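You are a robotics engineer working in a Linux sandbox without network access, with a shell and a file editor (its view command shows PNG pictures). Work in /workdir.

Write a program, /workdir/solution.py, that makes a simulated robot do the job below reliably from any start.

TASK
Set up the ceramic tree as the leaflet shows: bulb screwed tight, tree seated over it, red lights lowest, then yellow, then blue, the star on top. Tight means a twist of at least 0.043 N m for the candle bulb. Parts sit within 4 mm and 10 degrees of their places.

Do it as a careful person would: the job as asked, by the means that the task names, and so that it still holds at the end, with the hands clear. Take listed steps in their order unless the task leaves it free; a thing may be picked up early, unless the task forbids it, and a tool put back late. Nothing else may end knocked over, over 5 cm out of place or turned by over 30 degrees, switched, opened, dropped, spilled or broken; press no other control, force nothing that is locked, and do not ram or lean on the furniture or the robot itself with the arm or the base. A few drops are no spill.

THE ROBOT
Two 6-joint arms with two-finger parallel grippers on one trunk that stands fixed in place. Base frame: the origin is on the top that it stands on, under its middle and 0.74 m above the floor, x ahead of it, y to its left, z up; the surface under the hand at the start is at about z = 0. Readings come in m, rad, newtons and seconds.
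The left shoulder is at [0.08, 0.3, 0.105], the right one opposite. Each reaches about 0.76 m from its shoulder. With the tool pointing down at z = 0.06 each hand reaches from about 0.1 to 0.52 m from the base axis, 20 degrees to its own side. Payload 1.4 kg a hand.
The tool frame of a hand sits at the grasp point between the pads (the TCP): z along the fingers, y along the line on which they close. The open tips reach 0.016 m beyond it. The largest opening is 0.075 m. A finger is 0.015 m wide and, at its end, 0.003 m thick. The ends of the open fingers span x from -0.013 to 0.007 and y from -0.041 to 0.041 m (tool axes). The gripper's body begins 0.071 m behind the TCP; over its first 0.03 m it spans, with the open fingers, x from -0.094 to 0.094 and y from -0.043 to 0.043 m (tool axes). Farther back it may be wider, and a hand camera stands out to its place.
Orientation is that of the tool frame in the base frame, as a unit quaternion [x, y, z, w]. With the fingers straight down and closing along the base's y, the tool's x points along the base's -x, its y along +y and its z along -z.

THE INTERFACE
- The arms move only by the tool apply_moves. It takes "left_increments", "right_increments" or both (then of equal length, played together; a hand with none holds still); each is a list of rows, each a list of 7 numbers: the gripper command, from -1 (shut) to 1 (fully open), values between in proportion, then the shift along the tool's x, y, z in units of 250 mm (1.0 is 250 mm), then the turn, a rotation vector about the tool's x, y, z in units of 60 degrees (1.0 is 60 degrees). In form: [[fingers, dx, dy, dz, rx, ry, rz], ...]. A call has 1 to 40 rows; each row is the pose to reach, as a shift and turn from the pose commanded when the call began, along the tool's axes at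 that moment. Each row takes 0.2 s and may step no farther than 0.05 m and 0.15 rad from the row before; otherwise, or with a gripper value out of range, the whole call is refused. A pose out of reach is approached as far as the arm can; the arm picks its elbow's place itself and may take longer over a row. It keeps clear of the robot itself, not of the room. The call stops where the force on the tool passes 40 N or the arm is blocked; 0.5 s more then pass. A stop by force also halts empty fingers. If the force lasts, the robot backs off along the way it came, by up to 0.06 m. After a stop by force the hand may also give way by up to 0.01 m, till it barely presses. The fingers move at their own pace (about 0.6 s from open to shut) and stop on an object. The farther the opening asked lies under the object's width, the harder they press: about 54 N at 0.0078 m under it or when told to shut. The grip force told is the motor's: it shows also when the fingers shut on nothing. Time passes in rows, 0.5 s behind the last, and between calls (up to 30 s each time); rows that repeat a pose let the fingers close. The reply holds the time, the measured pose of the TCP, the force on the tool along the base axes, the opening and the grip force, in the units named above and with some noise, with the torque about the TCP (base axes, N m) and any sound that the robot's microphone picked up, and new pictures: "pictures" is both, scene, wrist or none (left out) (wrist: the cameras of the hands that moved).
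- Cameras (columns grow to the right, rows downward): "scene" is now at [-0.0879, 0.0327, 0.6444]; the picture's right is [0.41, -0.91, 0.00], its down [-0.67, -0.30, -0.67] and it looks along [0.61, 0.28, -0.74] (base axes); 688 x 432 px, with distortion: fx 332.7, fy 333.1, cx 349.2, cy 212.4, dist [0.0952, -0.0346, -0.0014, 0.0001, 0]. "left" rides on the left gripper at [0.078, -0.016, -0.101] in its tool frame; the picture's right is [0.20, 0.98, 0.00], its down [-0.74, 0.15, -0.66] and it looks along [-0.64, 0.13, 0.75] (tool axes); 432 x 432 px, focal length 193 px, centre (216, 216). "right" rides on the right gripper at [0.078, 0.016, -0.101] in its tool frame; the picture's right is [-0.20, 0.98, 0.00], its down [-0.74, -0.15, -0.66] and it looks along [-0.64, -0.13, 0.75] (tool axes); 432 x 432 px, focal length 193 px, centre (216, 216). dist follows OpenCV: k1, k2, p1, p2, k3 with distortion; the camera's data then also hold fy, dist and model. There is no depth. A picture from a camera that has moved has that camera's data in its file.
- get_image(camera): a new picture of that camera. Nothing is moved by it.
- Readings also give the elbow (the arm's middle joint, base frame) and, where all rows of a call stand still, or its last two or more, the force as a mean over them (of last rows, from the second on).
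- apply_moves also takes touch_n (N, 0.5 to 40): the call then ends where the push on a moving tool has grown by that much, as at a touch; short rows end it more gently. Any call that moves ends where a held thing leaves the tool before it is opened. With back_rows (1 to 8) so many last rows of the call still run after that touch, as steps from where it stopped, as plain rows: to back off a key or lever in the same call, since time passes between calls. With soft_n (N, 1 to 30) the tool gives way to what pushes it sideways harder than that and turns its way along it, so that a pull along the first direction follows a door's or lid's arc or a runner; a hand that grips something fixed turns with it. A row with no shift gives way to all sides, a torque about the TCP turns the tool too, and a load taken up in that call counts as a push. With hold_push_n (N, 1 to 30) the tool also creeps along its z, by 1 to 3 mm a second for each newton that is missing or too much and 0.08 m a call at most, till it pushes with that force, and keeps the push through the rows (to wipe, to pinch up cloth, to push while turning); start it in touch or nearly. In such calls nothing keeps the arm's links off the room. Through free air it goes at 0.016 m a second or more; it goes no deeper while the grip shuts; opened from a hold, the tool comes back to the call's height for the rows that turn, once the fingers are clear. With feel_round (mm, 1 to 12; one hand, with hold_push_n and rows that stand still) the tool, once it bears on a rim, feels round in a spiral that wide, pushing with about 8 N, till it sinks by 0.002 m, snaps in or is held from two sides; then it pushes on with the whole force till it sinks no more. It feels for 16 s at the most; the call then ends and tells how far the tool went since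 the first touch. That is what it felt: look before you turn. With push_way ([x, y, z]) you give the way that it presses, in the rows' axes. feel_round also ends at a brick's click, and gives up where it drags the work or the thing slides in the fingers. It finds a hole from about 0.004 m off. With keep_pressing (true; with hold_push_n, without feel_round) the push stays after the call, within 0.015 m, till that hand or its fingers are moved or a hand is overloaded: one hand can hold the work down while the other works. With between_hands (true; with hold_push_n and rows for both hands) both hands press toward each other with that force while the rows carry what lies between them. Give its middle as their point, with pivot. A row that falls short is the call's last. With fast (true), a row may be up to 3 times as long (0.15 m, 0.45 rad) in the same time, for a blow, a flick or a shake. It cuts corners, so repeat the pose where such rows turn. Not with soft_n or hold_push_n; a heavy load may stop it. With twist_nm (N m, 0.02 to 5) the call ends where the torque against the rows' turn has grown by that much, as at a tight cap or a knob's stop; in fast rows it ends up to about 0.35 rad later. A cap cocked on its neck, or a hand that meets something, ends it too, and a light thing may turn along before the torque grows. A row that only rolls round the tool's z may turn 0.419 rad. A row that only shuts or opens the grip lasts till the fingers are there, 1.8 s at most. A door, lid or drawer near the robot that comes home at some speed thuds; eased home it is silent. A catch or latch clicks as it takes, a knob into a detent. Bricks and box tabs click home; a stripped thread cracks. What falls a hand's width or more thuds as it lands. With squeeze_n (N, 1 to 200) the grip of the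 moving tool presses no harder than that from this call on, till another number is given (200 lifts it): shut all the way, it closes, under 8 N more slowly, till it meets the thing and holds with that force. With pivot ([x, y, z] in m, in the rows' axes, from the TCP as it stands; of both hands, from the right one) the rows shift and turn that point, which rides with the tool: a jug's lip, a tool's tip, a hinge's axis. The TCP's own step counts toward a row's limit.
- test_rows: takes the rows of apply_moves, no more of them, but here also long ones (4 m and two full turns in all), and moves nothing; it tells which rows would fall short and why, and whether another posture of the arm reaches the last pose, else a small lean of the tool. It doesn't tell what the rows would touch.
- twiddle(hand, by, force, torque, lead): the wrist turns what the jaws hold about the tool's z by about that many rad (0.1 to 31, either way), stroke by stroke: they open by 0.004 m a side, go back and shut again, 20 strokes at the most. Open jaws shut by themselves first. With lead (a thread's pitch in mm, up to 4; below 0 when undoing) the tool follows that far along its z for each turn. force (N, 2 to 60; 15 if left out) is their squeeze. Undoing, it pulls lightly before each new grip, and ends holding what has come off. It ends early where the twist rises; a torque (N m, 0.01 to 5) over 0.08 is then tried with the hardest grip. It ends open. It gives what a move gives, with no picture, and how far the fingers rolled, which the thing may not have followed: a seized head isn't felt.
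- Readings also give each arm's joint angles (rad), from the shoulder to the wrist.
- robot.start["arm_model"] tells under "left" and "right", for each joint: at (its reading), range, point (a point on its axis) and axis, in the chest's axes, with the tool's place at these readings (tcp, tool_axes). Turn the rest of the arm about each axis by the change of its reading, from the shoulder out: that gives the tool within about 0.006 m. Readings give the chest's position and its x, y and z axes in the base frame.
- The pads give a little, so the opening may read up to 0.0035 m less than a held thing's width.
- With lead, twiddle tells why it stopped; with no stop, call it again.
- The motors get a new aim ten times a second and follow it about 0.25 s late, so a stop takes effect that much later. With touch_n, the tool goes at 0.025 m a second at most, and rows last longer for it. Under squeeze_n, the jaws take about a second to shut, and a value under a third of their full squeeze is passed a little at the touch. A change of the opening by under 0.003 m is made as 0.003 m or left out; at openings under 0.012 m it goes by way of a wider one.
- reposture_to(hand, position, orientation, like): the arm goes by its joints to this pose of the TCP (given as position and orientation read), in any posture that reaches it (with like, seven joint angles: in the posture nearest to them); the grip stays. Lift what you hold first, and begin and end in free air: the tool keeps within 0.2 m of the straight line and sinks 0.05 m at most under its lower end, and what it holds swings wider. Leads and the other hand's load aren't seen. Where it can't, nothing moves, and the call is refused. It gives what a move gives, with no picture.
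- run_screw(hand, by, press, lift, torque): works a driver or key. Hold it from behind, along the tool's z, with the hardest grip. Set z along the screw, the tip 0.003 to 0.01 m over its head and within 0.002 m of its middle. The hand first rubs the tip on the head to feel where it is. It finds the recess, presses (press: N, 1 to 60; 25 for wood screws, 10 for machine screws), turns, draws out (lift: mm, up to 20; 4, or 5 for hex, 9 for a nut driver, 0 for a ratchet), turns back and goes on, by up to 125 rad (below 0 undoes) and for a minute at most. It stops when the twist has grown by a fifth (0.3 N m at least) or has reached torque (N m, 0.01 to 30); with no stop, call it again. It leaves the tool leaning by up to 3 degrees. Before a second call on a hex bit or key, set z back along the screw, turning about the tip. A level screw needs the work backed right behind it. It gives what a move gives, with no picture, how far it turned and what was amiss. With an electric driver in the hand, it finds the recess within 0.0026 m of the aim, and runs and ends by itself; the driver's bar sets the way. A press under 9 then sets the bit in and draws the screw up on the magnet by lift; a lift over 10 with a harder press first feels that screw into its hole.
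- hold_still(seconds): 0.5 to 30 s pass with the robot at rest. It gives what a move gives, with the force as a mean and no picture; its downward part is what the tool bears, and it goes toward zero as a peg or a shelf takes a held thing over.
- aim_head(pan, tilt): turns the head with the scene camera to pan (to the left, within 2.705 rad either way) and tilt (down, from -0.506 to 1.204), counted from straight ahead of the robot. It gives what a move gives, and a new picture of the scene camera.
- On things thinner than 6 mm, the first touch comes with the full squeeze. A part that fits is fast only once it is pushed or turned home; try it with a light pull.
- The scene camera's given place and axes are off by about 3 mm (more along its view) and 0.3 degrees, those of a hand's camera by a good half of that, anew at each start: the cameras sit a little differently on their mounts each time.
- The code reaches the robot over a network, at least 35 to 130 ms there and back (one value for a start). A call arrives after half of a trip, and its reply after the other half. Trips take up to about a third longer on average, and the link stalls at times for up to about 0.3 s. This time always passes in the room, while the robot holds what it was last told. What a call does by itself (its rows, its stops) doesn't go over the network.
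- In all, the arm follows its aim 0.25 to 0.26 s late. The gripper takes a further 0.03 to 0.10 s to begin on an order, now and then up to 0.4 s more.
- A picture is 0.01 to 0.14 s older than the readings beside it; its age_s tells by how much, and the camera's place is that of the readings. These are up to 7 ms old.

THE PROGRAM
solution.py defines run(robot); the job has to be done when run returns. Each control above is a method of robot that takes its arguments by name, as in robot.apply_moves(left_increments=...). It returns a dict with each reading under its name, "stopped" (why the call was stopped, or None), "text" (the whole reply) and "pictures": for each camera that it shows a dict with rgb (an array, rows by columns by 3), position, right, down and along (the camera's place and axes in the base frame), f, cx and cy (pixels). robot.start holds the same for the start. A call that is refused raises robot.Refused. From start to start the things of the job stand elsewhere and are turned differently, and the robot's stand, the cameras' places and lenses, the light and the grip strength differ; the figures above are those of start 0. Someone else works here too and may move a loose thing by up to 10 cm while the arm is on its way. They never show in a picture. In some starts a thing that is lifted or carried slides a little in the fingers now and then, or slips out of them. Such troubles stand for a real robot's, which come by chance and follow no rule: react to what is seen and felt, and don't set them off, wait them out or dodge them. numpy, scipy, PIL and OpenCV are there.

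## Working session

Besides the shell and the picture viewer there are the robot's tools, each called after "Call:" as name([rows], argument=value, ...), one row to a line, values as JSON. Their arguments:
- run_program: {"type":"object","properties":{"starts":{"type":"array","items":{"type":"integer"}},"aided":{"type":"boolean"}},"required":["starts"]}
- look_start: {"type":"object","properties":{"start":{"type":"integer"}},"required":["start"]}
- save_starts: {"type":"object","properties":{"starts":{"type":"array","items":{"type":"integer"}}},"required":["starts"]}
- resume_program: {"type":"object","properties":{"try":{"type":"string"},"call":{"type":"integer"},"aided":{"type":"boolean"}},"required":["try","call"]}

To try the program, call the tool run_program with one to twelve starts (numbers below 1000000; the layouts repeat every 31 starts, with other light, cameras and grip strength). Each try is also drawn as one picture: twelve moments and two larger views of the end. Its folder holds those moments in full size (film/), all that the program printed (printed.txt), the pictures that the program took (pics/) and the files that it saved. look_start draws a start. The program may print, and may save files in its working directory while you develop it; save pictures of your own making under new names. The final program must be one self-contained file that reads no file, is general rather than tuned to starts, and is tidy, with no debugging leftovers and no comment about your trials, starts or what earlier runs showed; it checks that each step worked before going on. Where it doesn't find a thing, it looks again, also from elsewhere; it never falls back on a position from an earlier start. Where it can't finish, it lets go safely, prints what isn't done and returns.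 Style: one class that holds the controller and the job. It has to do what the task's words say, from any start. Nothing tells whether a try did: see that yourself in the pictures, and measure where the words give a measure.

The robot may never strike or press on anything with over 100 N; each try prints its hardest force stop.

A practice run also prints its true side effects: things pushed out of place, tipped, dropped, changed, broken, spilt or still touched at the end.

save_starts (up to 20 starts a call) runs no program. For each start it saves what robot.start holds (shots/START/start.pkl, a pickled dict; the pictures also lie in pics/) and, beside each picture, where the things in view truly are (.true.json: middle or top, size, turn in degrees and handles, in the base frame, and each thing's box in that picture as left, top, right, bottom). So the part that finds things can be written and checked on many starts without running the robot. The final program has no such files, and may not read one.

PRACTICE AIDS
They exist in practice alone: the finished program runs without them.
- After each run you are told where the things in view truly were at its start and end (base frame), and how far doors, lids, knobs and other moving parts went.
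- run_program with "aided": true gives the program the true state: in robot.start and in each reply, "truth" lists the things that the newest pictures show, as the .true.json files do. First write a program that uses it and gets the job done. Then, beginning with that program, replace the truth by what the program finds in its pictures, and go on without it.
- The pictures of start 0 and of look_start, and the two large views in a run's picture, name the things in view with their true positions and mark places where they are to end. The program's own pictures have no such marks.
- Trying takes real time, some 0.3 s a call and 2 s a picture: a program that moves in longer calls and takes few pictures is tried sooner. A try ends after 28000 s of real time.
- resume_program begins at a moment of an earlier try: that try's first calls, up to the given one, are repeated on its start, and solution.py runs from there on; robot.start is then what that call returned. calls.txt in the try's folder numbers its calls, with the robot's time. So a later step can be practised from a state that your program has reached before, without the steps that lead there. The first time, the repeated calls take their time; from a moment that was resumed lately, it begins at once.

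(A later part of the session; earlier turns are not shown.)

```bash
cd /workdir; cat src/c_shapes.py src/d_vision.py
```

```text
# Rim radius and height, top radius and height, depth and rise of the notches between the lobes,
# height and lean of the snow patches.
TIERS = ((72.9, 3.9, 35.7, 49.9, 6.3, -1.1, 6.6, 3.2), (57.8, 48, 26.7, 94, 3.4, 3, 6.6, 2.9),
         (43.1, 90.8, 11, 136.8, 4.7, 6, 5.8, 2.9), (29.8, 129, 11.5, 156.1, 8.5, 12.5, 4, 2.7))
NECK_TOP = 188.8
CUP_DEPTH = 12.7
# Distance from the axis, height of a seated light's tip, and angle of the first of the four cups.
CUP_RINGS = {RED: (75, 12, 45), YELLOW: (60, 57, 0), BLUE: (45, 100, 45)}
CUPS = {colour: [pose(p=(heading((first + 90 * i) * DEG) * r + UP * z) * MM) for i in range(4)]
        for colour, (r, z, first) in CUP_RINGS.items()}
STAR_SEAT = pose(p=UP * 0.177)
TREE_SEAT = pose(p=UP * 0.028)
BULB_SEAT = pose(p=UP * 0.042)
BULB_THREAD = 0.006
BOARD_TOP = 16
BOARD_HOLES = {RED: [(-85, -40), (-45, 0), (-5, 40), (35, -40)],
               YELLOW: [(-85, 40), (-45, -40), (-5, 0), (35, 40)],
               BLUE: [(-85, 0), (-45, 40), (-5, -40), (35, 0)],
               WHITE: [(80, -30)], ORANGE: [(80, 35)]}
STEM = [(0, 0.3), (0.8, 0.3), (2, 2), (2.3, 10.4)]


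def tier_mesh(index):
    radius, z, top_radius, top, notch, rise, patch, lean = TIERS[index]
    steps = np.array([-0.5, -0.177, 0, 0.177])
    a = (np.arange(16)[:, None] + steps + index / 2).ravel() * math.pi / 8
    dip = np.tile(1 - np.cos(steps * math.pi), 16)
    rim, low = radius - notch * dip, z + rise * dip
    colour = np.full((3, 64), GREEN)
    colour[1] = np.tile([GREEN, WHITE, WHITE, GREEN], 16)
    rings = (radius / 2, z + 5), (rim, low), (rim - lean, low + patch), (top_radius, top)
    return loft([np.c_[r * np.cos(a), r * np.sin(a), h + 0 * a] for r, h in rings], colour)


def holed(wall, top, sides):
    """A green post with the hole for a stem in its top."""
    return lathe(wall + [(3.9, top), (2.4, top - 1.6), (2.4, top - 10), (0, top - 10)],
                 [GREEN] * (len(wall) + 1) + [HOLE] * 2, sides)


def tree_mesh():
    cup = holed([(0, -6), (2.2, -6), (7.55, 0.6), (7.55, 10.7), (6.2, CUP_DEPTH)], CUP_DEPTH, 12)
    neck = holed([(11.45, 154), (11.4, NECK_TOP - 0.7), (10.7, NECK_TOP)], NECK_TOP, 24)
    return joined([tier_mesh(i) for i in range(4)] + [neck]
                  + [placed(cup, T) for ring in CUPS.values() for T in ring])


def foot_mesh():
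    dome = lathe([(0, 6.4), (68.2, 6.4), (64.2, 16.4), (54.1, 25.6), (38.3, 29.4), (0, 29.4)],
                 WHITE, 40)
    socket = lathe([(11.6, 39.9), (10.6, 40), (10.6, 54.4), (6.1, 54.4), (6.1, 44), (0, 44)],
                   [WHITE] + [DARK] * 4, 24)
    return joined([dome, block(-21.3, 21.3, -21.3, 21.3, 29.4, 39.8, WHITE, True), socket])


def board_mesh():
    hole = lathe([(3.8, BOARD_TOP + 0.1), (2.8, BOARD_TOP + 0.1), (0, BOARD_TOP + 0.1)],
                 [WOOD, HOLE], 10)
    return joined([block(-105, 105, -60, 60, 0, BOARD_TOP, WOOD)]
                  + [placed(hole, pose(p=(x * MM, y * MM, 0)))
                     for colour in (RED, YELLOW, BLUE, ORANGE) for x, y in BOARD_HOLES[colour]])


def light_mesh(colour):
    return lathe(STEM + [(4.7, 10.9), (5.4, 12.8), (5.9, 19.4), (5.7, 22.5), (3.9, 28.9),
                         (0, 35.6)], colour, 12)


def bulb_mesh():
    return lathe([(0, 0.7), (2, 0.7), (4.9, 3), (4.9, 13.2), (7.2, 13.5), (10.7, 20.1), (11, 26),
                  (10.7, 34), (8, 44.2), (2.1, 51.2), (0, 51.2)], [BRASS] * 3 + [WHITE] * 7)


def star_mesh():
    a = np.arange(10) * math.pi / 5 + math.pi / 2
    corners = np.tile([21.2, 10.3], 5)[:, None] * np.c_[np.cos(a), np.sin(a)]
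    plate = loft([np.c_[corners * size, np.full(10, y)]
                  for size, y in ((0.001, -3.8), (1, -3.4), (1, 3.4), (0.001, 3.8))], ORANGE)
    stem = lathe(STEM + [(5.8, 11.2), (5.9, 13.6), (5, 20.5), (2.5, 28)], ORANGE, 12)
    return joined([placed(plate, pose(rx(math.pi / 2), UP * 0.0375)), stem])


def finger_mesh(opening):
    y = opening / 2 / MM
    rings = np.array([[[back, y + inner, z], [5.8, y + inner, z], [5.8, y + outer, z],
                       [0.6 * back, y + 0.7 * outer + 0.3 * inner, z]]
                      for z, inner, outer, back in ((-49, 3.2, 23.06, -63.1),
                                                    (-11.4, 0.7, 7.45, -29), (15, 0, 2.66, -6.3))])
    rings = np.concatenate([rings, 0.01 * rings[-1:] + 0.99 * rings[-1].mean(0)])
    return joined([loft(rings, DARK), loft(rings[:, ::-1] * [1, -1, 1], DARK)])


def hand_mesh(opening):
    y = opening / 2 / MM
    return joined([finger_mesh(opening), block(-80, 8, y + 3, y + 26, -80, -45, DARK),
                   block(-80, 8, -y - 26, -y - 3, -80, -45, DARK),
                   block(-94, 14, -40, 40, -170, -68, DARK)])


def arm_mesh(q):
    """The links and the hand camera, generously sized, to tell what they hide."""
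    frames = link_frames(q)
    return joined([placed(block(-45, 45, -50, 50, -120, 310, DARK), frames[1]),
                   placed(block(-45, 285, -42, 42, 0, 100, DARK), frames[2]),
                   placed(block(-35, 120, -42, 42, -42, 75, DARK), frames[3]),
                   placed(block(0, 95, -32, 5, -135, -85, DARK), frames[6])])


MESHES = {'tree': tree_mesh(), 'foot': foot_mesh(), 'board': board_mesh(),
          WHITE: bulb_mesh(), ORANGE: star_mesh(), **{c: light_mesh(c) for c in CUPS}}

# What the hand keeps clear of: upright pillars, each as x, y, top and radius.
PILLARS = {
    'tree': [(0, 0, z, r) for z, r in ((10, 73), (20, 65), (30, 57), (54, 58), (64, 52), (96, 44),
                                       (108, 36), (136, 30), (146, 23), (156, 15), (189, 11.5))]
    + [(*(T[:3, 3] / MM + UP * 10.5), 7.6) for ring in CUPS.values() for T in ring],
    'foot': [(0, 0, 17, 68), (0, 0, 29, 56), (0, 0, 40, 28), (0, 0, 54, 10.6)],
    'board': [(x, y, BOARD_TOP, 38) for x in (-78, -26, 26, 78) for y in (-31, 31)],
    WHITE: [(0, 0, 42, 11), (0, 0, 51, 6)],
    ORANGE: [(x, 0, 58 if x == 0 else 45, 4) for x in (-17, -9, 0, 9, 17)],
    **{colour: [(0, 0, 34, 5.9)] for colour in CUPS}}


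def hand_balls(opening):
    """Balls, each as x, y, z and radius in the tool's frame, that fill the hand and the wrist."""
    balls = []
    for z in (13.5, 8, 2, -5, -13, -22, -33, -46, -62):
        r = np.interp(z, (-49, -11.4, 15), (12, 3.7, 1.4))
        back = np.interp(z, (-71, -11.4, 15), (-85, -29, -6.3))
        balls += [(x, side * (opening / 2 / MM + r), z, r)
                  for x in np.linspace(back + r, 7 - r, 5) for side in (-1, 1)]
    balls += [(x, y, -86, 17) for x in (-80, -54, -28, -2) for y in (-27, 0, 27)]
    balls += [(-44, 0, z, 36) for z in (-125, -166)]
    balls += [(25, -10, -118, 16), (52, -14, -115, 16), (82, -16, -108, 18)]
    return np.array(balls) * MM


def clearance(balls, pillars):
    """The least distance from the balls to the pillars and the table."""
    side = np.linalg.norm(balls[:, None, :2] - pillars[:, :2], axis=2) - pillars[:, 3]
    above = balls[:, None, 2] - pillars[:, 2]
    gap = np.where((side > 0) & (above > 0), np.hypot(side, above), np.maximum(side, above))
    return (np.minimum(gap.min(1, initial=1), balls[:, 2]) - balls[:, 3]).min()


def moved(T, balls):
    """Balls or pillars as they lie with their frame at the pose T."""
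    return np.c_[apply(T, balls[:, :3]), balls[:, 3]]
# ---------------------------------------------------------------- pictures

def step(x, width):
    return 0.5 + 0.5 * np.tanh(x / width)


def make_view(picture):
    """A picture without distortion, and how well each pixel suits each colour."""
    rgb, f = np.asarray(picture['rgb'], np.float32), picture['f']
    centre = np.array([picture['cx'], picture['cy']]) - 0.5
    if picture.get('dist') is not None:
        lens = np.array([[f, 0, centre[0]], [0, picture['fy'], centre[1]], [0, 0, 1]])
        pinhole = np.array([[f, 0, centre[0]], [0, f, centre[1]], [0, 0, 1]])
        maps = cv2.initUndistortRectifyMap(lens, np.array(picture['dist'], float), None, pinhole,
                                           rgb.shape[1::-1], cv2.CV_32FC1)
        rgb = np.maximum(cv2.remap(rgb, *maps, cv2.INTER_CUBIC), 0)
    log = np.log(rgb + 8)
    reddish, bluish, light = log[..., 0] - log[..., 1], log[..., 2] - log[..., 1], log.mean(2)
    suits = np.zeros(rgb.shape[:2] + (11,), np.float32)
    suits[..., GREEN] = step(-0.02 - reddish, 0.12) * step(0.02 - bluish, 0.08)
    suits[..., WHITE] = step(log[..., 2] - 4.5, 0.5) * step(0.24 - reddish, 0.12) \
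        * step(reddish + 0.18, 0.15) * step(bluish + 0.36, 0.12)
    suits[..., DARK] = step(4.4 - light, 0.5) * step(0.36 - reddish, 0.12) \
        * step(reddish + 0.1, 0.1)
    suits[..., RED] = step(reddish + 0.5 * bluish - 0.52, 0.18)
    suits[..., YELLOW] = step(-0.65 - bluish, 0.3) * step(0.4 - reddish, 0.12)
    suits[..., BLUE] = step(bluish - 0.5 * reddish - 0.25, 0.25) * step(bluish, 0.1)
    suits[..., ORANGE] = step(-0.62 - bluish, 0.25) * step(reddish - 0.4, 0.12)
    suits[..., WOOD] = step(0.13 - reddish - 0.42 * bluish, 0.08) * step(-0.2 - bluish, 0.06) \
        * step(reddish - 0.08, 0.06)
    suits[..., BRASS] = step(-0.6 - bluish, 0.25) * step(0.6 - reddish, 0.12)
    suits[..., HOLE] = step(3.5 - log[..., 1], 0.6)
    axes = np.array([picture['right'], picture['down'], picture['along']]).T
    return SimpleNamespace(rgb=rgb, suits=suits, f=f, centre=centre,
                           told=pose(Rotation.from_matrix(axes).as_matrix(), picture['position']))


def project(view, points):
    return points[..., :2] / np.maximum(points[..., 2:], 1e-4) * view.f + view.centre


def sample(image, uv):
    uv = uv.astype(np.float32)
    return cv2.remap(image, uv[..., 0], uv[..., 1], cv2.INTER_CUBIC,
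                     borderMode=cv2.BORDER_REPLICATE)


def facing(points, faces):
    a, b, c = points[faces[:, 0]], points[faces[:, 1]], points[faces[:, 2]]
    normal = np.cross(b - a, c - a)
    return normal, (normal * a).sum(1)


def render(view, mesh):
    """Depth and colour of each pixel for a mesh given in the camera's frame."""
    height, width = view.rgb.shape[:2]
    normal, offset = facing(mesh.points, mesh.faces)
    drawn = np.flatnonzero((offset < -1e-14) & (mesh.points[mesh.faces, 2].max(1) > 0.01))
    corner = mesh.points[mesh.faces[drawn]]
    rows = project(view, corner)[..., 1]
    behind = corner[..., 2].min(1) < 1e-3
    top = np.where(behind, 0, np.ceil(rows.min(1)).clip(0, height)).astype(int)
    bottom = np.where(behind, height, np.ceil(rows.max(1)).clip(0, height)).astype(int)
    face, row = runs(top, bottom)
    y = (row - view.centre[1]) / view.f
    wall = np.cross(np.roll(corner, -1, 1), corner)[face]
    slope = np.where(np.abs(wall[..., 0]) < 1e-15, 1e-15, wall[..., 0])
    cut = -(wall[..., 1] * y[:, None] + wall[..., 2]) / slope * view.f + view.centre[0]
    left = np.ceil(np.where(slope > 0, cut, 0).max(1).clip(0, width)).astype(int)
    right = np.ceil(np.where(slope < 0, cut, width).min(1).clip(0, width)).astype(int)
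    span, column = runs(left, right)
    face = drawn[face[span]]
    x = (column - view.centre[0]) / view.f
    depth = offset[face] / (normal[face, 0] * x + normal[face, 1] * y[span] + normal[face, 2])
    nearest = np.full(height * width, 16 * 10 ** 6)
    np.minimum.at(nearest, row[span] * width + column,
                  (depth.clip(0, 9) * 1e5).astype(int) * 16 + mesh.colour[face])
    nearest = nearest.reshape(height, width)
    return (nearest // 16 * 1e-5).astype(np.float32), nearest % 16


def runs(first, last):
    """For ranges first[i]..last[i]: the index i and the value of each of their members."""
    count = np.maximum(last - first, 0)
    index = np.repeat(np.arange(len(count)), count)
    return index, np.arange(count.sum()) - (np.cumsum(count) - count - first)[index]


def outline(view, mesh, T, cover):
    """Points on the visible edges of a mesh at pose T, with the colours on both sides.

    cover holds the depth of whatever else stands in the picture.
    """
    mesh = placed(mesh, T)
    depth, colour = render(view, mesh)
    front = facing(mesh.points, mesh.faces)[1] < 0
    a, b, one, two = mesh.edges.T
    drawn = (front[one] != front[two]) | (front[one] & (mesh.crease
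                                                        | (mesh.colour[one] != mesh.colour[two])))
    edge = np.flatnonzero(drawn)
    start, way = mesh.points[a[edge]], mesh.points[b[edge]] - mesh.points[a[edge]]
    middle = start + way / 2
    length = np.linalg.norm(np.cross(way, middle), axis=1) / (middle ** 2).sum(1) * view.f
    total = np.r_[0, np.cumsum(length)]
    along = np.arange(0.5, total[-1], 1.5)
    index = np.searchsorted(total, along) - 1
    part = (along - total[index]) / length[index]
    points = start[index] + way[index] * part[:, None]
    uv = project(view, points)
    tangent = project(view, points + way[index] * 1e-3) - uv
    normal = tangent[:, ::-1] * [1, -1] / (np.linalg.norm(tangent, axis=1, keepdims=True) + 1e-12)
    size = np.array(depth.shape[::-1])

    def at(image, offset):
        column, row = np.rint(uv + offset * normal).clip(0, size - 1).astype(int).T
        return image[row, column]

    before, after = at(colour, -1.2), at(colour, 1.2)
    seen = ((uv > 3) & (uv < size - 4)).all(1) & (points[:, 2] > 0.02)
    seen &= np.maximum(at(depth, -1.2), at(depth, 1.2)) > points[:, 2] - 0.001
    seen &= (before != after) | mesh.crease[edge[index]]
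    if cover is not None:
        seen &= at(cover, 0) > points[:, 2]
    return SimpleNamespace(points=apply(inv(T), points[seen]), uv=uv[seen], normal=normal[seen],
                           before=before[seen], after=after[seen],
                           edge=edge[index][seen], part=part[seen])


def find_edges(view, line, reach):
    """For each outline point: the edge in the picture along its normal, and the trust in it."""
    offsets = np.arange(-2 * reach - 5, 2 * reach + 6) / 2
    uv = line.uv[:, None] + offsets[:, None] * line.normal[:, None]
    rgb = sample(view.rgb, uv)
    contrast = np.linalg.norm(rgb[:, 5:-3] - rgb[:, 3:-5], axis=2)
    size = np.array(view.rgb.shape[1::-1])
    column, row = np.moveaxis(np.rint(uv).clip(0, size - 1).astype(int), 2, 0)
    suits = view.suits[row, column, line.before[:, None]] \
        - view.suits[row, column, line.after[:, None]]
    change = np.maximum(suits[:, :-8], suits[:, 2:-6]) - np.minimum(suits[:, 8:], suits[:, 6:-2])
    change = np.where((line.before == line.after)[:, None], 0.35, change.clip(0, 0.5)) * 2
    inner, offsets = contrast[:, 1:-1], offsets[5:-5]
    peak = (inner >= contrast[:, :-2]) & (inner > contrast[:, 2:])
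    trust = peak * change[:, 1:-1] * np.minimum(inner / 12, 1)
    best = np.argmax(trust * np.sqrt(inner) * np.exp(-0.5 * (offsets / reach) ** 2), 1)
    each = np.arange(len(best))
    left, middle, right = (contrast[each, best + i] for i in range(3))
    fine = (0.25 * (right - left) / np.maximum(2 * middle - left - right, 1e-6)).clip(-0.3, 0.3)
    return line.uv + (offsets[best] + fine)[:, None] * line.normal, trust[each, best]


def edge_slopes(view, T, points, normal):
    """How far outline points move along their normals with a shift and turn of the thing."""
    seen = apply(T, points)
    pull = np.c_[normal, -(normal * seen[:, :2]).sum(1) / seen[:, 2]] * view.f / seen[:, 2:]
    pull = pull @ T[:3, :3]
    return np.c_[pull, np.cross(points, pull)]


def fit(view, mesh, expected, doubt, cover=None, start=None, reaches=(6, 3, 2)):
    """Fits a mesh to the picture's edges, from its expected pose in the camera's frame.

    Gives the pose, its covariance, the number of outline points, the share of them that was found
    and how unlikely the pose was beforehand; None if the mesh is out of sight.
    """
    prior = np.linalg.inv(doubt)
    T = expected if start is None else start
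    for reach in reaches:
        line = outline(view, mesh, T, cover)
        if len(line.uv) < 12:
            return None
        found, trust = find_edges(view, line, reach)
        for scale in np.geomspace(reach, max(reach / 5, 0.5), 5):
            miss = ((found - project(view, apply(T, line.points))) * line.normal).sum(1)
            weight = trust / (1 + (miss / scale) ** 2) / max(1, len(miss) / 100) / 0.6 ** 2
            slopes = edge_slopes(view, T, line.points, line.normal)
            information = slopes.T @ (slopes * weight[:, None]) + prior
            pull = slopes.T @ (weight * miss) - prior @ between(expected, T)
            T = T @ twist(np.linalg.solve(information, pull))
    share = np.mean(np.minimum(2 * trust, 1) * np.exp(-0.5 * (miss / 0.8) ** 2))
    change = between(expected, T)
    return SimpleNamespace(pose=T, doubt=np.linalg.inv(information), count=len(miss), share=share,
                           surprise=math.sqrt(change @ prior @ change))


def slide(view, mesh, T, doubt, cover):
    """Slides the outline over the picture as far as the doubt allows: the best score and pose."""
    line = outline(view, mesh, T, cover)
    if len(line.uv) < 12:
        return -1, T
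    slopes = edge_slopes(view, T, np.tile(line.points.mean(0), (2, 1)), np.eye(2))
    scatter = slopes @ doubt @ slopes.T + np.eye(2)
    wide, high = np.minimum(1.5 * np.sqrt(np.diag(scatter)), 30).astype(int)
    shifts = 2 * np.mgrid[-wide:wide + 1, -high:high + 1].reshape(2, -1).T
    some = np.linspace(0, len(line.uv) - 1, min(len(line.uv), 200)).astype(int)
    score = -0.004 * (shifts @ np.linalg.inv(scatter) * shifts).sum(1)
    for side in (-1, 1):
        uv = np.rint(line.uv + 2 * side * line.normal)[some].astype(int) + shifts[:, None]
        column, row = np.moveaxis(uv.clip(0, np.array(view.rgb.shape[1::-1]) - 1), 2, 0)
        score += side / 2 * (view.suits[row, column, line.after[some]]
                             - view.suits[row, column, line.before[some]]).mean(1)
    shift = shifts[score.argmax()]
    return score.max(), T @ twist(doubt @ slopes.T @ np.linalg.solve(scatter, shift))


def match(view, mesh, expected, doubt, cover):
    """The best fit of a mesh within the doubt about its pose; None if it is out of sight."""
    count = int(min(2.5 * math.sqrt(doubt[5, 5]), math.pi / 4 + 0.01) / (7.5 * DEG))
    fits = []
    for turn in np.arange(-count, count + 1) * 7.5 * DEG:
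        start = slide(view, mesh, expected @ pose(rz(turn)), doubt, cover)[1]
        fits.append(fit(view, mesh, expected, doubt, cover, start))
    return max(filter(None, fits), key=lambda f: f.share - 0.002 * f.surprise ** 2, default=None)


def search(view, camera, marks, yaws, count):
    """The likeliest poses on the table of a thing with coloured marks (x, y, z, radius, colour)."""
    cell, low = 3 * MM, np.array([0.05, -0.42])
    places = low + cell * np.moveaxis(np.mgrid[:320, :300], 0, 2)
    layers = {}
    for z, radius, colour in {tuple(mark[2:]) for mark in marks}:
        seen = apply(inv(camera), np.dstack([places, np.full(places.shape[:2], z * MM)]))
        uv = project(view, seen).astype(np.float32)
        flat = cv2.remap(view.suits[..., colour].copy(), uv[..., 0], uv[..., 1], cv2.INTER_LINEAR)
        near, far = (cv2.GaussianBlur(flat, None, size * radius * MM / cell) for size in (0.5, 1.6))
        layers[z, radius, colour] = near - far
    scores = np.zeros((len(yaws),) + places.shape[:2], np.float32)
    for score, yaw in zip(scores, yaws):
        for mark in marks:
            shift = np.rint(rz(yaw)[:2, :2] @ mark[:2] * MM / cell).astype(int)
            score += np.roll(layers[tuple(mark[2:])], -shift, (0, 1))
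    found = []
    for _ in range(count):
        k, i, j = np.unravel_index(scores.argmax(), scores.shape)
        found.append(pose(rz(yaws[k]), (*places[i, j], 0)))
        scores[max(k - 3, 0):k + 4, max(i - 8, 0):i + 9, max(j - 8, 0):j + 9] = -1
    return found
```

```bash
cd /workdir; cat dev/all.py dev/base.py dev/ex2.py
```

```text
import sys,pickle,json,os,glob,time
exec(open('/workdir/dev/shape.py').read())
for _f in sorted(glob.glob('/workdir/src/*.py')): exec(compile(open(_f).read(),_f,'exec'))
def shot(s):
    r=pickle.load(open(f'/workdir/shots/{s}/start.pkl','rb')); t=json.load(open(f'/workdir/shots/{s}/pics/000_scene.true.json'))
    r['truth']=[v for v in t.values() if isinstance(v,list) and v and isinstance(v[0],dict)][0]; return r
import numpy as np, cv2, math, pickle
from scipy.spatial.transform import Rotation as Rot

def unit(v):
    v = np.asarray(v, float); return v / np.linalg.norm(v)
def rot(v):
    return cv2.Rodrigues(np.asarray(v, float).reshape(3, 1))[0]
def rotvec(R):
    return Rot.from_matrix(R).as_rotvec()
def pose(R=np.eye(3), p=(0, 0, 0)):
    T = np.eye(4); T[:3, :3] = R; T[:3, 3] = p; return T
def inv(T):
    return pose(T[:3, :3].T, -T[:3, :3].T @ T[:3, 3])
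def apply(T, p):
    return np.asarray(p, float) @ T[:3, :3].T + T[:3, 3]
def wrap(a):
    return (a + np.pi) % (2 * np.pi) - np.pi
def ortho(R):
    u, _, vt = np.linalg.svd(R); return u @ vt
def rx(a): c,s=math.cos(a),math.sin(a); return np.array([[1,0,0],[0,c,-s],[0,s,c]])
def ry(a): c,s=math.cos(a),math.sin(a); return np.array([[c,0,s],[0,1,0],[-s,0,c]])
def rz(a): c,s=math.cos(a),math.sin(a); return np.array([[c,-s,0],[s,c,0],[0,0,1]])
def cam_pose(p):
    return pose(ortho(np.array([p['right'], p['down'], p['along']]).T), p['position'])
def tool_pose(r, side='left'):
    return pose(Rot.from_quat(r[side + '_orientation']).as_matrix(), r[side + '_position'])
def joints(r): return np.array(r['left_joint angles'])[[0,1,3,4,5,6]]
BASE=np.array([0.06,0.3,0.105]); R0=ry(np.pi/2)
LIM=np.array([[-2.58309, 3.01942], [-1.53589, 2.05949], [0.03491, 3.05433], [-1.53589, 1.53589], [0.03491, 3.10669], [-2.05949, 2.05949]])
L1=0.264; L2=math.hypot(0.245,0.06); B2=math.atan2(0.06,0.245)
def fk(q, pts=False):
    R=rz(-q[0]); p=[BASE+R@[0.02,0,0]]
    R=R@ry(q[1]); p.append(p[-1]+R@[0,0,L1])
    R=R@ry(q[2]-np.pi/2); p.append(p[-1]+R@[0.245,0,0.06])
    R=R@ry(q[3]); p.append(p[-1]+R@[0.074,0,0])
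    R=R@rz(q[4]-np.pi/2)@rx(-q[5])@R0
    T=pose(R,p[-1]+R@[0.044,0,0.1663])
    return (T,np.array(p)) if pts else T
def ik(T, margin=0.02):
    R=T[:3,:3]; W=T[:3,3]-R@[0.044,0,0.1663]-BASE
    yaw=math.atan2(W[1],W[0]); R=rz(-yaw)@R
    a=math.asin(np.clip(R[1,2],-1,1)); ph=math.atan2(-R[2,2],R[0,2])
    M=rz(-a)@ry(-ph)@R@R0.T
    r=math.hypot(W[0],W[1])-0.02-0.074*math.cos(ph); z=W[2]+0.074*math.sin(ph)
    d=math.hypot(r,z); c=(d*d-L1*L1-L2*L2)/(2*L1*L2)
    if abs(c)>=1: return None
    e=math.acos(c)
    q2=math.atan2(r,z)-math.atan2(L2*math.sin(e),L1+L2*c)
    q3=e+B2
    q=np.array([-yaw,q2,q3,ph-q2-q3+np.pi/2,a+np.pi/2,-math.atan2(M[2,1],M[1,1])])
    if (q<LIM[:,0]+margin).any() or (q>LIM[:,1]-margin).any(): return None
    return q
CAM=pose(ortho(np.array([[0.2031,-0.7389,-0.6428],[0.9792,0.153,0.1335],[0,-0.6562,0.7544]])),[0.0777,-0.016,-0.1009])
def look_poses(eye,at):
    z=unit(np.subtract(at,eye)); x0=unit(np.cross([0,0,1.],z)) if abs(z[2])<0.999 else np.array([0,1.,0])
    out=[]
    for a in np.radians(np.arange(-180,180,5)):
        x=rot(z*a)@x0
        T=pose(np.c_[x,np.cross(z,x),z],eye)@inv(CAM)
        q=ik(T,0.08)
        if q is not None and q[2]>0.5: out.append((abs(a),T,q))
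    return sorted(out,key=lambda t:t[0])
class Bot:
    def __init__(s,robot):
        s.robot=robot; s.r=robot.start; s.g=1.0; s.log=[]
    def call(s,name,**k):
        s.r=getattr(s.robot,name)(**k); s.log.append((name,k,s.r)); return s.r
    def T(s): return tool_pose(s.r)
    def rows(s,Ts,ref=None):
        A=inv(s.T() if ref is None else ref); out=[]
        for T in Ts:
            D=A@T; out.append([s.g,*(D[:3,3]/0.25),*(rotvec(D[:3,:3])/(np.pi/3))])
        return [[float(v) for v in r] for r in out]
    def play(s,Ts,**k):
        ref=s.T()
        for i in range(0,len(Ts),40):
            last=i+40>=len(Ts)
            kk=dict(k)
            if not last: kk.pop('pictures',None)
            s.call('apply_moves',left_increments=s.rows(Ts[i:i+40],ref),**kk)
            ref=Ts[min(i+39,len(Ts)-1)]
            if s.r['stopped']: print('STOP',s.r['stopped']); break
        return s.r
    def line(s,T,step=0.03,turn=0.1,**k):
        A=s.T(); v=rotvec(A[:3,:3].T@T[:3,:3]); d=T[:3,3]-A[:3,3]
        n=max(1,int(np.ceil(max(np.linalg.norm(d)/step,np.linalg.norm(v)/turn))))
        return s.play([pose(A[:3,:3]@rot(v*i/n),A[:3,3]+d*i/n) for i in range(1,n+1)],**k)
    def goq(s,q,**k):
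        q0=ik(s.T(),-0.1); n=2
        while True:
            Ts=[fk(q0+(q-q0)*i/n) for i in range(n+1)]
            if all(np.linalg.norm(a[:3,3]-b[:3,3])<0.04 and np.linalg.norm(rotvec(a[:3,:3].T@b[:3,:3]))<0.13 for a,b in zip(Ts,Ts[1:])): break
            n+=2
        return s.play(Ts[1:],**k)
    def save(s): pickle.dump([('start',{},s.robot.start)]+s.log,open('log.pkl','wb'))
class Bot2(Bot):
    def absolute(s,q):
        T=fk(q); s.call('reposture_to',hand='left',position=T[:3,3].tolist(),orientation=Rot.from_matrix(T[:3,:3]).as_quat().tolist(),like=np.insert(q,2,0).tolist()); s.qc=np.array(q); s.r['qc']=s.qc
    def cq(s,q,n=None,hold=0,**k):
        q0=s.qc; q=np.array(q,float)
        if n is None:
            n=1
            while True:
                Ts=[fk(q0+(q-q0)*i/n) for i in range(n+1)]
                if all(np.linalg.norm(a[:3,3]-b[:3,3])<0.035 and np.linalg.norm(rotvec(a[:3,:3].T@b[:3,:3]))<0.12 for a,b in zip(Ts,Ts[1:])): break
                n+=1
        if n>36:
            s.cq((q0+q)/2); return s.cq(q,hold=hold,**k)
        Ts=[fk(q0+(q-q0)*min(1,i/n)) for i in range(1,n+1+hold)]
        s.call('apply_moves',left_increments=s.rows(Ts,fk(q0)),**k); s.qc=q; s.r['qc']=q
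        if s.r['stopped']: print('STOP',s.r['stopped'])
        return s.r
```

```bash
cd /workdir; cat dev/ex4.py dev/ex4r.py dev/ex5r.py dev/ex6r.py dev/ex7r.py dev/ex9r.py
```

```text
XB=np.array([10.0,1.9,-6.2,19.7,-8.9,1.1])/1000; XO=np.array([-3.8,0.2,8.4,33.8,-23.5,-7.4])/1000; XM=np.array([-2.5,1.9,0.5,-1.0,2.9,7.3])/1000
def true_fk(q): return pose(rot(XB[3:]),XB[:3])@fk(q+XO)@pose(rot(XM[3:]),XM[:3])
def true_ik(T):
    q=ik(inv(pose(rot(XB[3:]),XB[:3]))@T@inv(pose(rot(XM[3:]),XM[:3])),-0.05)
    return q-XO
def aim(p,az,pitch): return pose(rz(np.radians(az))@ry(np.radians(pitch))@R0,p)
class Bot3(Bot2):
    def to(s,T,**k): return s.cq(true_ik(T),**k)
    def lin(s,T,step=0.01,**k):
        A=true_fk(s.qc); v=rotvec(A[:3,:3].T@T[:3,:3]); d=T[:3,3]-A[:3,3]
        n=min(38,max(1,int(np.ceil(max(np.linalg.norm(d)/step,np.linalg.norm(v)/0.06)))))
        qs=[true_ik(pose(A[:3,:3]@rot(v*i/n),A[:3,3]+d*i/n)) for i in range(1,n+1)]
        s.call('apply_moves',left_increments=s.rows([fk(q) for q in qs+qs[-1:]*2],fk(s.qc)),**k); s.qc=qs[-1]; s.r['qc']=s.qc
        if s.r['stopped']: print('STOP',s.r['stopped']); s.qc=joints(s.r)
    def grip(s,w,**k):
        s.g=w/0.0375-1; s.cq(s.qc,n=1,hold=3,**k)
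    def say(s,tag,name=None,near=None):
        T=true_fk(joints(s.r)); t=[t for t in s.r.get('truth',[]) if t['name']==name]
        t=min(t,key=lambda t:np.linalg.norm(t['centre']-T[:3,3])) if t else None
        print(len(s.log),tag,T[:3,3].round(4),s.r['left_contact_force'],s.r['left_torque'],s.r['left_grip_width'],s.r['left_finger_force'],t and (t['centre'],t['yaw'],t['tilt']),[l for l in s.r['text'].split('\n') if not l.startswith(('left','right','chest','head','time'))])
def run(robot):
    np.set_printoptions(precision=4,suppress=True,linewidth=150)
    b=Bot3(robot)
    b.call('aim_head',pan=0.1,tilt=0.8)
    b.absolute(ik(aim([0.4,0.22,0.16],-20,70)))
    for name,p,az,pi,w in (('peg light',[0.419,0.0965,0.025],-30,55,0.03),('candle bulb',[0.254,0.086,0.031],-45,55,0.04),('tree star',[0.254,0.021,0.044],0,50,0.025)):
        p=np.array(p); b.g=w/0.0375-1
        b.to(aim(p+[0,0,0.06],az,pi),pictures='wrist')
        b.lin(aim(p,az,pi),pictures='wrist'); b.say('at',name)
        b.grip(0,squeeze_n=15,pictures='wrist'); b.say('grip',name)
        b.lin(aim(p+[0,0,0.02],az,pi),step=0.004,pictures='wrist'); b.say('up',name)
        b.lin(aim(p+[0,0,0.08],az,pi),pictures='wrist'); b.say('up',name)
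        b.lin(aim(p+[0,0,0.015],az,pi),pictures='wrist'); b.say('down',name)
        b.lin(aim(p,az,pi),step=0.003,pictures='wrist'); b.say('in',name)
        b.grip(w,pictures='wrist'); b.say('open',name)
        b.lin(aim(p+[0,0,0.08],az,pi))
    p=np.array([0.563,-0.011,0.052]); name='tree foot'; b.g=0.3
    b.to(aim([0.4,0.05,0.14],-20,55))
    b.to(aim(p+[0,0,0.05],-30,48),pictures='wrist')
    b.lin(aim(p,-30,48),pictures='wrist'); b.say('at',name)
    b.grip(0,squeeze_n=25,pictures='wrist'); b.say('grip',name)
    b.lin(aim(p+[0,0.02,0],-30,48),step=0.004,pictures='wrist'); b.say('drag',name)
    b.lin(aim(p+[-0.02,0.16,0],-30,48),step=0.008,pictures='wrist'); b.say('drag',name)
    b.lin(aim(p+[-0.02,0.16,0],15,48),step=0.008,pictures='wrist'); b.say('turn',name)
    b.lin(aim(p+[-0.02,0.16,0.02],15,48),step=0.004,pictures='wrist'); b.say('lift',name)
    b.lin(aim(p+[-0.02,0.16,0.0],15,48),step=0.004,pictures='wrist'); b.say('set',name)
    b.grip(0.05)
    b.lin(aim(p+[-0.06,0.16,0.08],15,48),pictures='both'); b.say('end',name)
    b.save()
def tr(b,name): return [t for t in b.r['truth'] if t['name']==name][0]
def run(robot):
    np.set_printoptions(precision=4,suppress=True,linewidth=150)
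    b=Bot3(robot)
    b.call('aim_head',pan=0.1,tilt=0.8)
    b.absolute(ik(aim([0.4,0.22,0.16],-20,70)))
    p=np.array([0.563,-0.011,0.058]); name='tree foot'; b.g=0.3
    b.to(aim(p+[0,0,0.05],-30,48))
    b.lin(aim(p,-30,48))
    b.grip(0,squeeze_n=200)
    b.lin(aim(p+[0,0.07,0.01],-25,48),step=0.008)
    b.lin(aim(p+[-0.04,0.19,0.01],-20,48),step=0.008,pictures='wrist'); b.say('drag',name)
    b.cq(joints(b.r))
    b.grip(0.05)
    T=true_fk(b.qc); T[2,3]+=0.06; b.lin(T,pictures='wrist'); F=np.array(tr(b,name)['centre']); b.say('foot',name)
    name='candle bulb'; p=np.array([0.251,0.089,0.036]); az=-45; pi=58; b.g=0.05
    b.to(aim(p+[0,0,0.06],az,pi))
    b.lin(aim(p,az,pi),pictures='wrist'); b.say('at',name)
    b.grip(0,squeeze_n=15,pictures='wrist'); b.say('grip',name)
    b.lin(aim(p+[0,0,0.08],az,pi),step=0.004,pictures='wrist'); b.say('up',name)
    p=F*[1,1,0]+[0,0,0.095]; az=35
    b.to(aim(p+[0,0,0.03],az,pi))
    for i in range(4):
        b.lin(aim(p,az,pi),pictures='wrist'); b.say('over',name)
        p+=(F*[1,1,0]+[0,0,0.083]-tr(b,name)['centre'])*0.8
    p[2]-=0.02
    b.lin(aim(p,az,pi),step=0.002,pictures='wrist'); b.say('down',name)
    off=rz(-np.radians(az))@(p-F)
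    P=lambda az,dz=0:aim(F+rz(np.radians(az))@off+[0,0,dz],az,pi)
    for k in range(12):
        for az in (2,-31,-65):
            b.lin(P(az),pictures='wrist'); b.say('turn %d'%az,name)
        b.lin(P(az,0.006)); b.grip(0.034,pictures='wrist'); b.say('open',name)
        b.lin(P(35,0.006)); b.grip(0,squeeze_n=10,pictures='wrist'); b.say('grip',name)
    b.grip(0.05)
    b.lin(P(35,0.08),pictures='both')
    b.save()
def tr(b,name): return [t for t in b.r['truth'] if t['name']==name][0]
def run(robot):
    np.set_printoptions(precision=4,suppress=True,linewidth=150)
    b=Bot3(robot)
    b.absolute(ik(aim([0.5,0.1,0.2],-25,40)))
    name='glazed tree'; F=np.array([0.519,0.159,0]); Fy=-169
    u=rz(np.radians(-23))[:,0]
    p=np.array([0.762,0,0.103])+rz(np.radians(142))[:,0]*0.048-u*0.007; b.g=0.032/0.0375-1; az=-23; pi=14
    b.to(aim(p-u*0.04+[0,0,0.07],az,pi))
    b.lin(aim(p-u*0.02,az,pi),pictures='wrist'); b.say('pre',name)
    b.lin(aim(p,az,pi),pictures='wrist'); b.say('at',name)
    b.grip(0,squeeze_n=200,pictures='wrist'); b.say('grip',name)
    for i in range(1,5):
        b.lin(aim(p-u*0.02*i+[0,0,0.008],az,pi),step=0.004,pictures='wrist'); b.say('drag',name)
    b.cq(joints(b.r)); b.grip(0.035)
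    b.lin(aim(p-u*0.12+[0,0,0.08],az,pi),pictures='wrist'); b.say('back',name)
    t=tr(b,name); p=np.array(t['centre']); p[2]=0.174; pi=20; b.g=0.3
    b.lin(aim(p-u*0.04,az,pi))
    b.lin(aim(p,az,pi),pictures='wrist'); b.say('at',name)
    b.grip(0,pictures='wrist'); b.say('grip',name)
    for dz in (0.02,0.04,0.06):
        b.lin(aim(p+[0,0,dz]-u*dz*0.3,az,pi),step=0.005,pictures='wrist'); b.say('lift',name)
    b.lin(aim(p+[0,0,0.14]-u*0.06,az,pi),pictures='both'); b.say('lift',name)
    p=F+[0,0,0.31]
    for z in (0.2,0.2,0.16,0.145,0.145):
        b.lin(aim(p,az,pi),pictures='both'); b.say('over',name)
        t=tr(b,name); p+=(F+[0,0,z]-t['centre']); az+=Fy-t['yaw']
    for i in range(6):
        p[2]-=0.008
        b.lin(aim(p,az,pi),step=0.003,pictures='both'); b.say('down %.3f'%p[2],name)
    b.grip(0.05,pictures='both'); b.say('open',name)
    b.lin(aim(p-u*0.06+[0,0,0.02],az,pi),pictures='both'); b.say('back',name); b.say('back','tree foot')
    b.save()
def tr(b,name): return [t for t in b.r['truth'] if t['name']==name][0]
def run(robot):
    np.set_printoptions(precision=4,suppress=True,linewidth=150)
    b=Bot3(robot); b.g=0.0
    b.absolute(ik(aim([0.42,0.19,0.25],-20,40)))
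    name='glazed tree'; F=np.array([0.519,0.159,0])
    def views():
        b.g=0.015/0.0375-1
        for az in (30,-20,-70):
            u=rz(np.radians(az))[:,0]
            for r,z,pi in ((0.01,0.26,40),(0.06,0.19,50),(0.08,0.15,55),(0.095,0.11,55),(0.1,0.16,68),(0.06,0.25,40)):
                try: b.lin(aim(F-u*r+[0,0,z],az,pi),step=0.02,pictures='wrist')
                except TypeError: print('no',az,r)
    views()
    for a0,a1,pi in ((35,-70,25),(-70,-30,25)):
        p=F+[0,0,0.204]; b.g=0.2
        b.lin(aim(p+[0,0,0.05],a0,pi))
        b.lin(aim(p,a0,pi),pictures='wrist'); b.say('at',name)
        b.grip(0,squeeze_n=200,pictures='wrist'); b.say('grip',name)
        for az in np.linspace(a0,a1,4)[1:]:
            b.lin(aim(p,az,pi),pictures='both'); b.say('turn %d'%az,name); print(tr(b,'tree foot'))
        b.cq(joints(b.r)); b.grip(0.045,pictures='both'); b.say('open',name)
        b.lin(aim(p+[0,0,0.05],a1,pi))
        F=np.array(tr(b,name)['centre'])*[1,1,0] if 'truth' in b.r and b.r['truth'] else F
        if a1==-70: views()
    b.to(aim([0.35,0.25,0.2],-20,50),pictures='both')
    b.save()
def tr(b,name): return [t for t in b.r['truth'] if t['name']==name][0]
def near(b,name):
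    T=true_fk(joints(b.r)); return min([t for t in b.r['truth'] if t['name']==name],key=lambda t:np.linalg.norm(t['centre']-T[:3,3]))
def run(robot):
    np.set_printoptions(precision=4,suppress=True,linewidth=150)
    b=Bot3(robot); b.g=0.0; res=[]
    b.absolute(ik(aim([0.38,0.19,0.2],-20,50)))
    F=np.array([0.519,0.159,0.028]); name='peg light'
    for p,(R,z,ph),az,offs in (([0.379,0.057],(0.075,0.025,-169-45),-30,[(0,0),(2,0),(0,2),(-3,0),(0,-3),(4,0),(0,4),(0,0)]),([0.339,0.056],(0.06,0.069,-169+90),20,[(0,0),(2,0),(0,-3),(0,0)]),([0.339,0.096],(0.045,0.113,-169+45),0,[(0,0),(-2,0),(0,3),(0,0)])):
        p=np.array(p+[0.035]); b.g=-0.3
        b.to(aim(p+[0,0,0.12],-40,55)); b.lin(aim(p,-40,55),pictures='wrist'); b.grip(0,squeeze_n=20,pictures='wrist')
        b.lin(aim(p+[0,0,0.03],-40,55),step=0.003,pictures='wrist'); b.lin(aim(p+[0,0,0.15],-40,55),pictures='wrist')
        c=F+rz(np.radians(ph))[:,0]*R+[0,0,z]; p=c+[0,0,0.034]
        b.to(aim(p+[-0.03,0,0.02]+(c-F)*[.3,.3,0],az,55),pictures='wrist')
        for o in offs:
            g=c+[o[0]/1000,o[1]/1000,0.017+0.005]
            for i in range(4):
                b.lin(aim(p,az,55),pictures='wrist'); e=g-near(b,name)['centre']; p+=e*0.7
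            h=near(b,name)
            b.lin(aim(p-[0,0,0.021],az,55),step=0.002,pictures='wrist'); t=near(b,name)
            res.append((len(b.log),((h['centre']-c)*1000).round(1),h['tilt'],((t['centre']-c)*1000).round(1),t['tilt'],b.r['left_contact_force']))
            if o is not offs[-1] or len(res) in(1,9,13): b.lin(aim(p,az,55),step=0.003)
        b.cq(joints(b.r)); b.grip(0.02,pictures='wrist'); b.lin(aim(p,az,55)@pose(p=[0,0,-0.02]),step=0.004,pictures='wrist'); t=near(b,name); res.append(('free',((t['centre']-c)*1000).round(1),t['tilt'],t['foot_top_z']))
        b.lin(aim(p,az,55)@pose(p=[0,0,-0.1]),pictures='wrist')
    name='glazed tree'; F=np.array([0.519,0.159,0]); a0,a1=25,-65
    for lift,deep,pi,n in ((0,0,25,2),(0,0,25,5),(0.012,-0.003,25,3),(0.012,0,25,3)):
        p=F+[0,0,0.204]; b.g=0.2
        A=lambda az,dz=0:aim(p+[0,0,dz],az,pi)@pose(p=[0,0,deep])
        b.lin(A(a0,0.06)@pose(p=[0,0,-0.04]));b.lin(A(a0,0.05))
        b.lin(A(a0)); b.grip(0,squeeze_n=200,pictures='wrist'); t0=tr(b,name)
        if lift: b.lin(A(a0,lift))
        for part in np.linspace(a0,a1,n*36+1)[1:].reshape(n,-1):
            qs=[true_ik(A(az,lift)) for az in part]
            b.call('apply_moves',left_increments=b.rows([fk(q) for q in qs],fk(b.qc))); b.qc=qs[-1]
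        if lift: b.lin(A(a1))
        b.cq(joints(b.r)); b.grip(0.045,pictures='both'); t2=tr(b,name)
        res.append((lift,deep,pi,n,a1-a0,(t2['yaw']-t0['yaw']+180)%360-180,t2['centre']))
        b.lin(A(a1,0.05)); F=np.array(t2['centre'])*[1,1,0]; a0,a1=a1,a0
    for r in res: print(*r)
    b.save()
```

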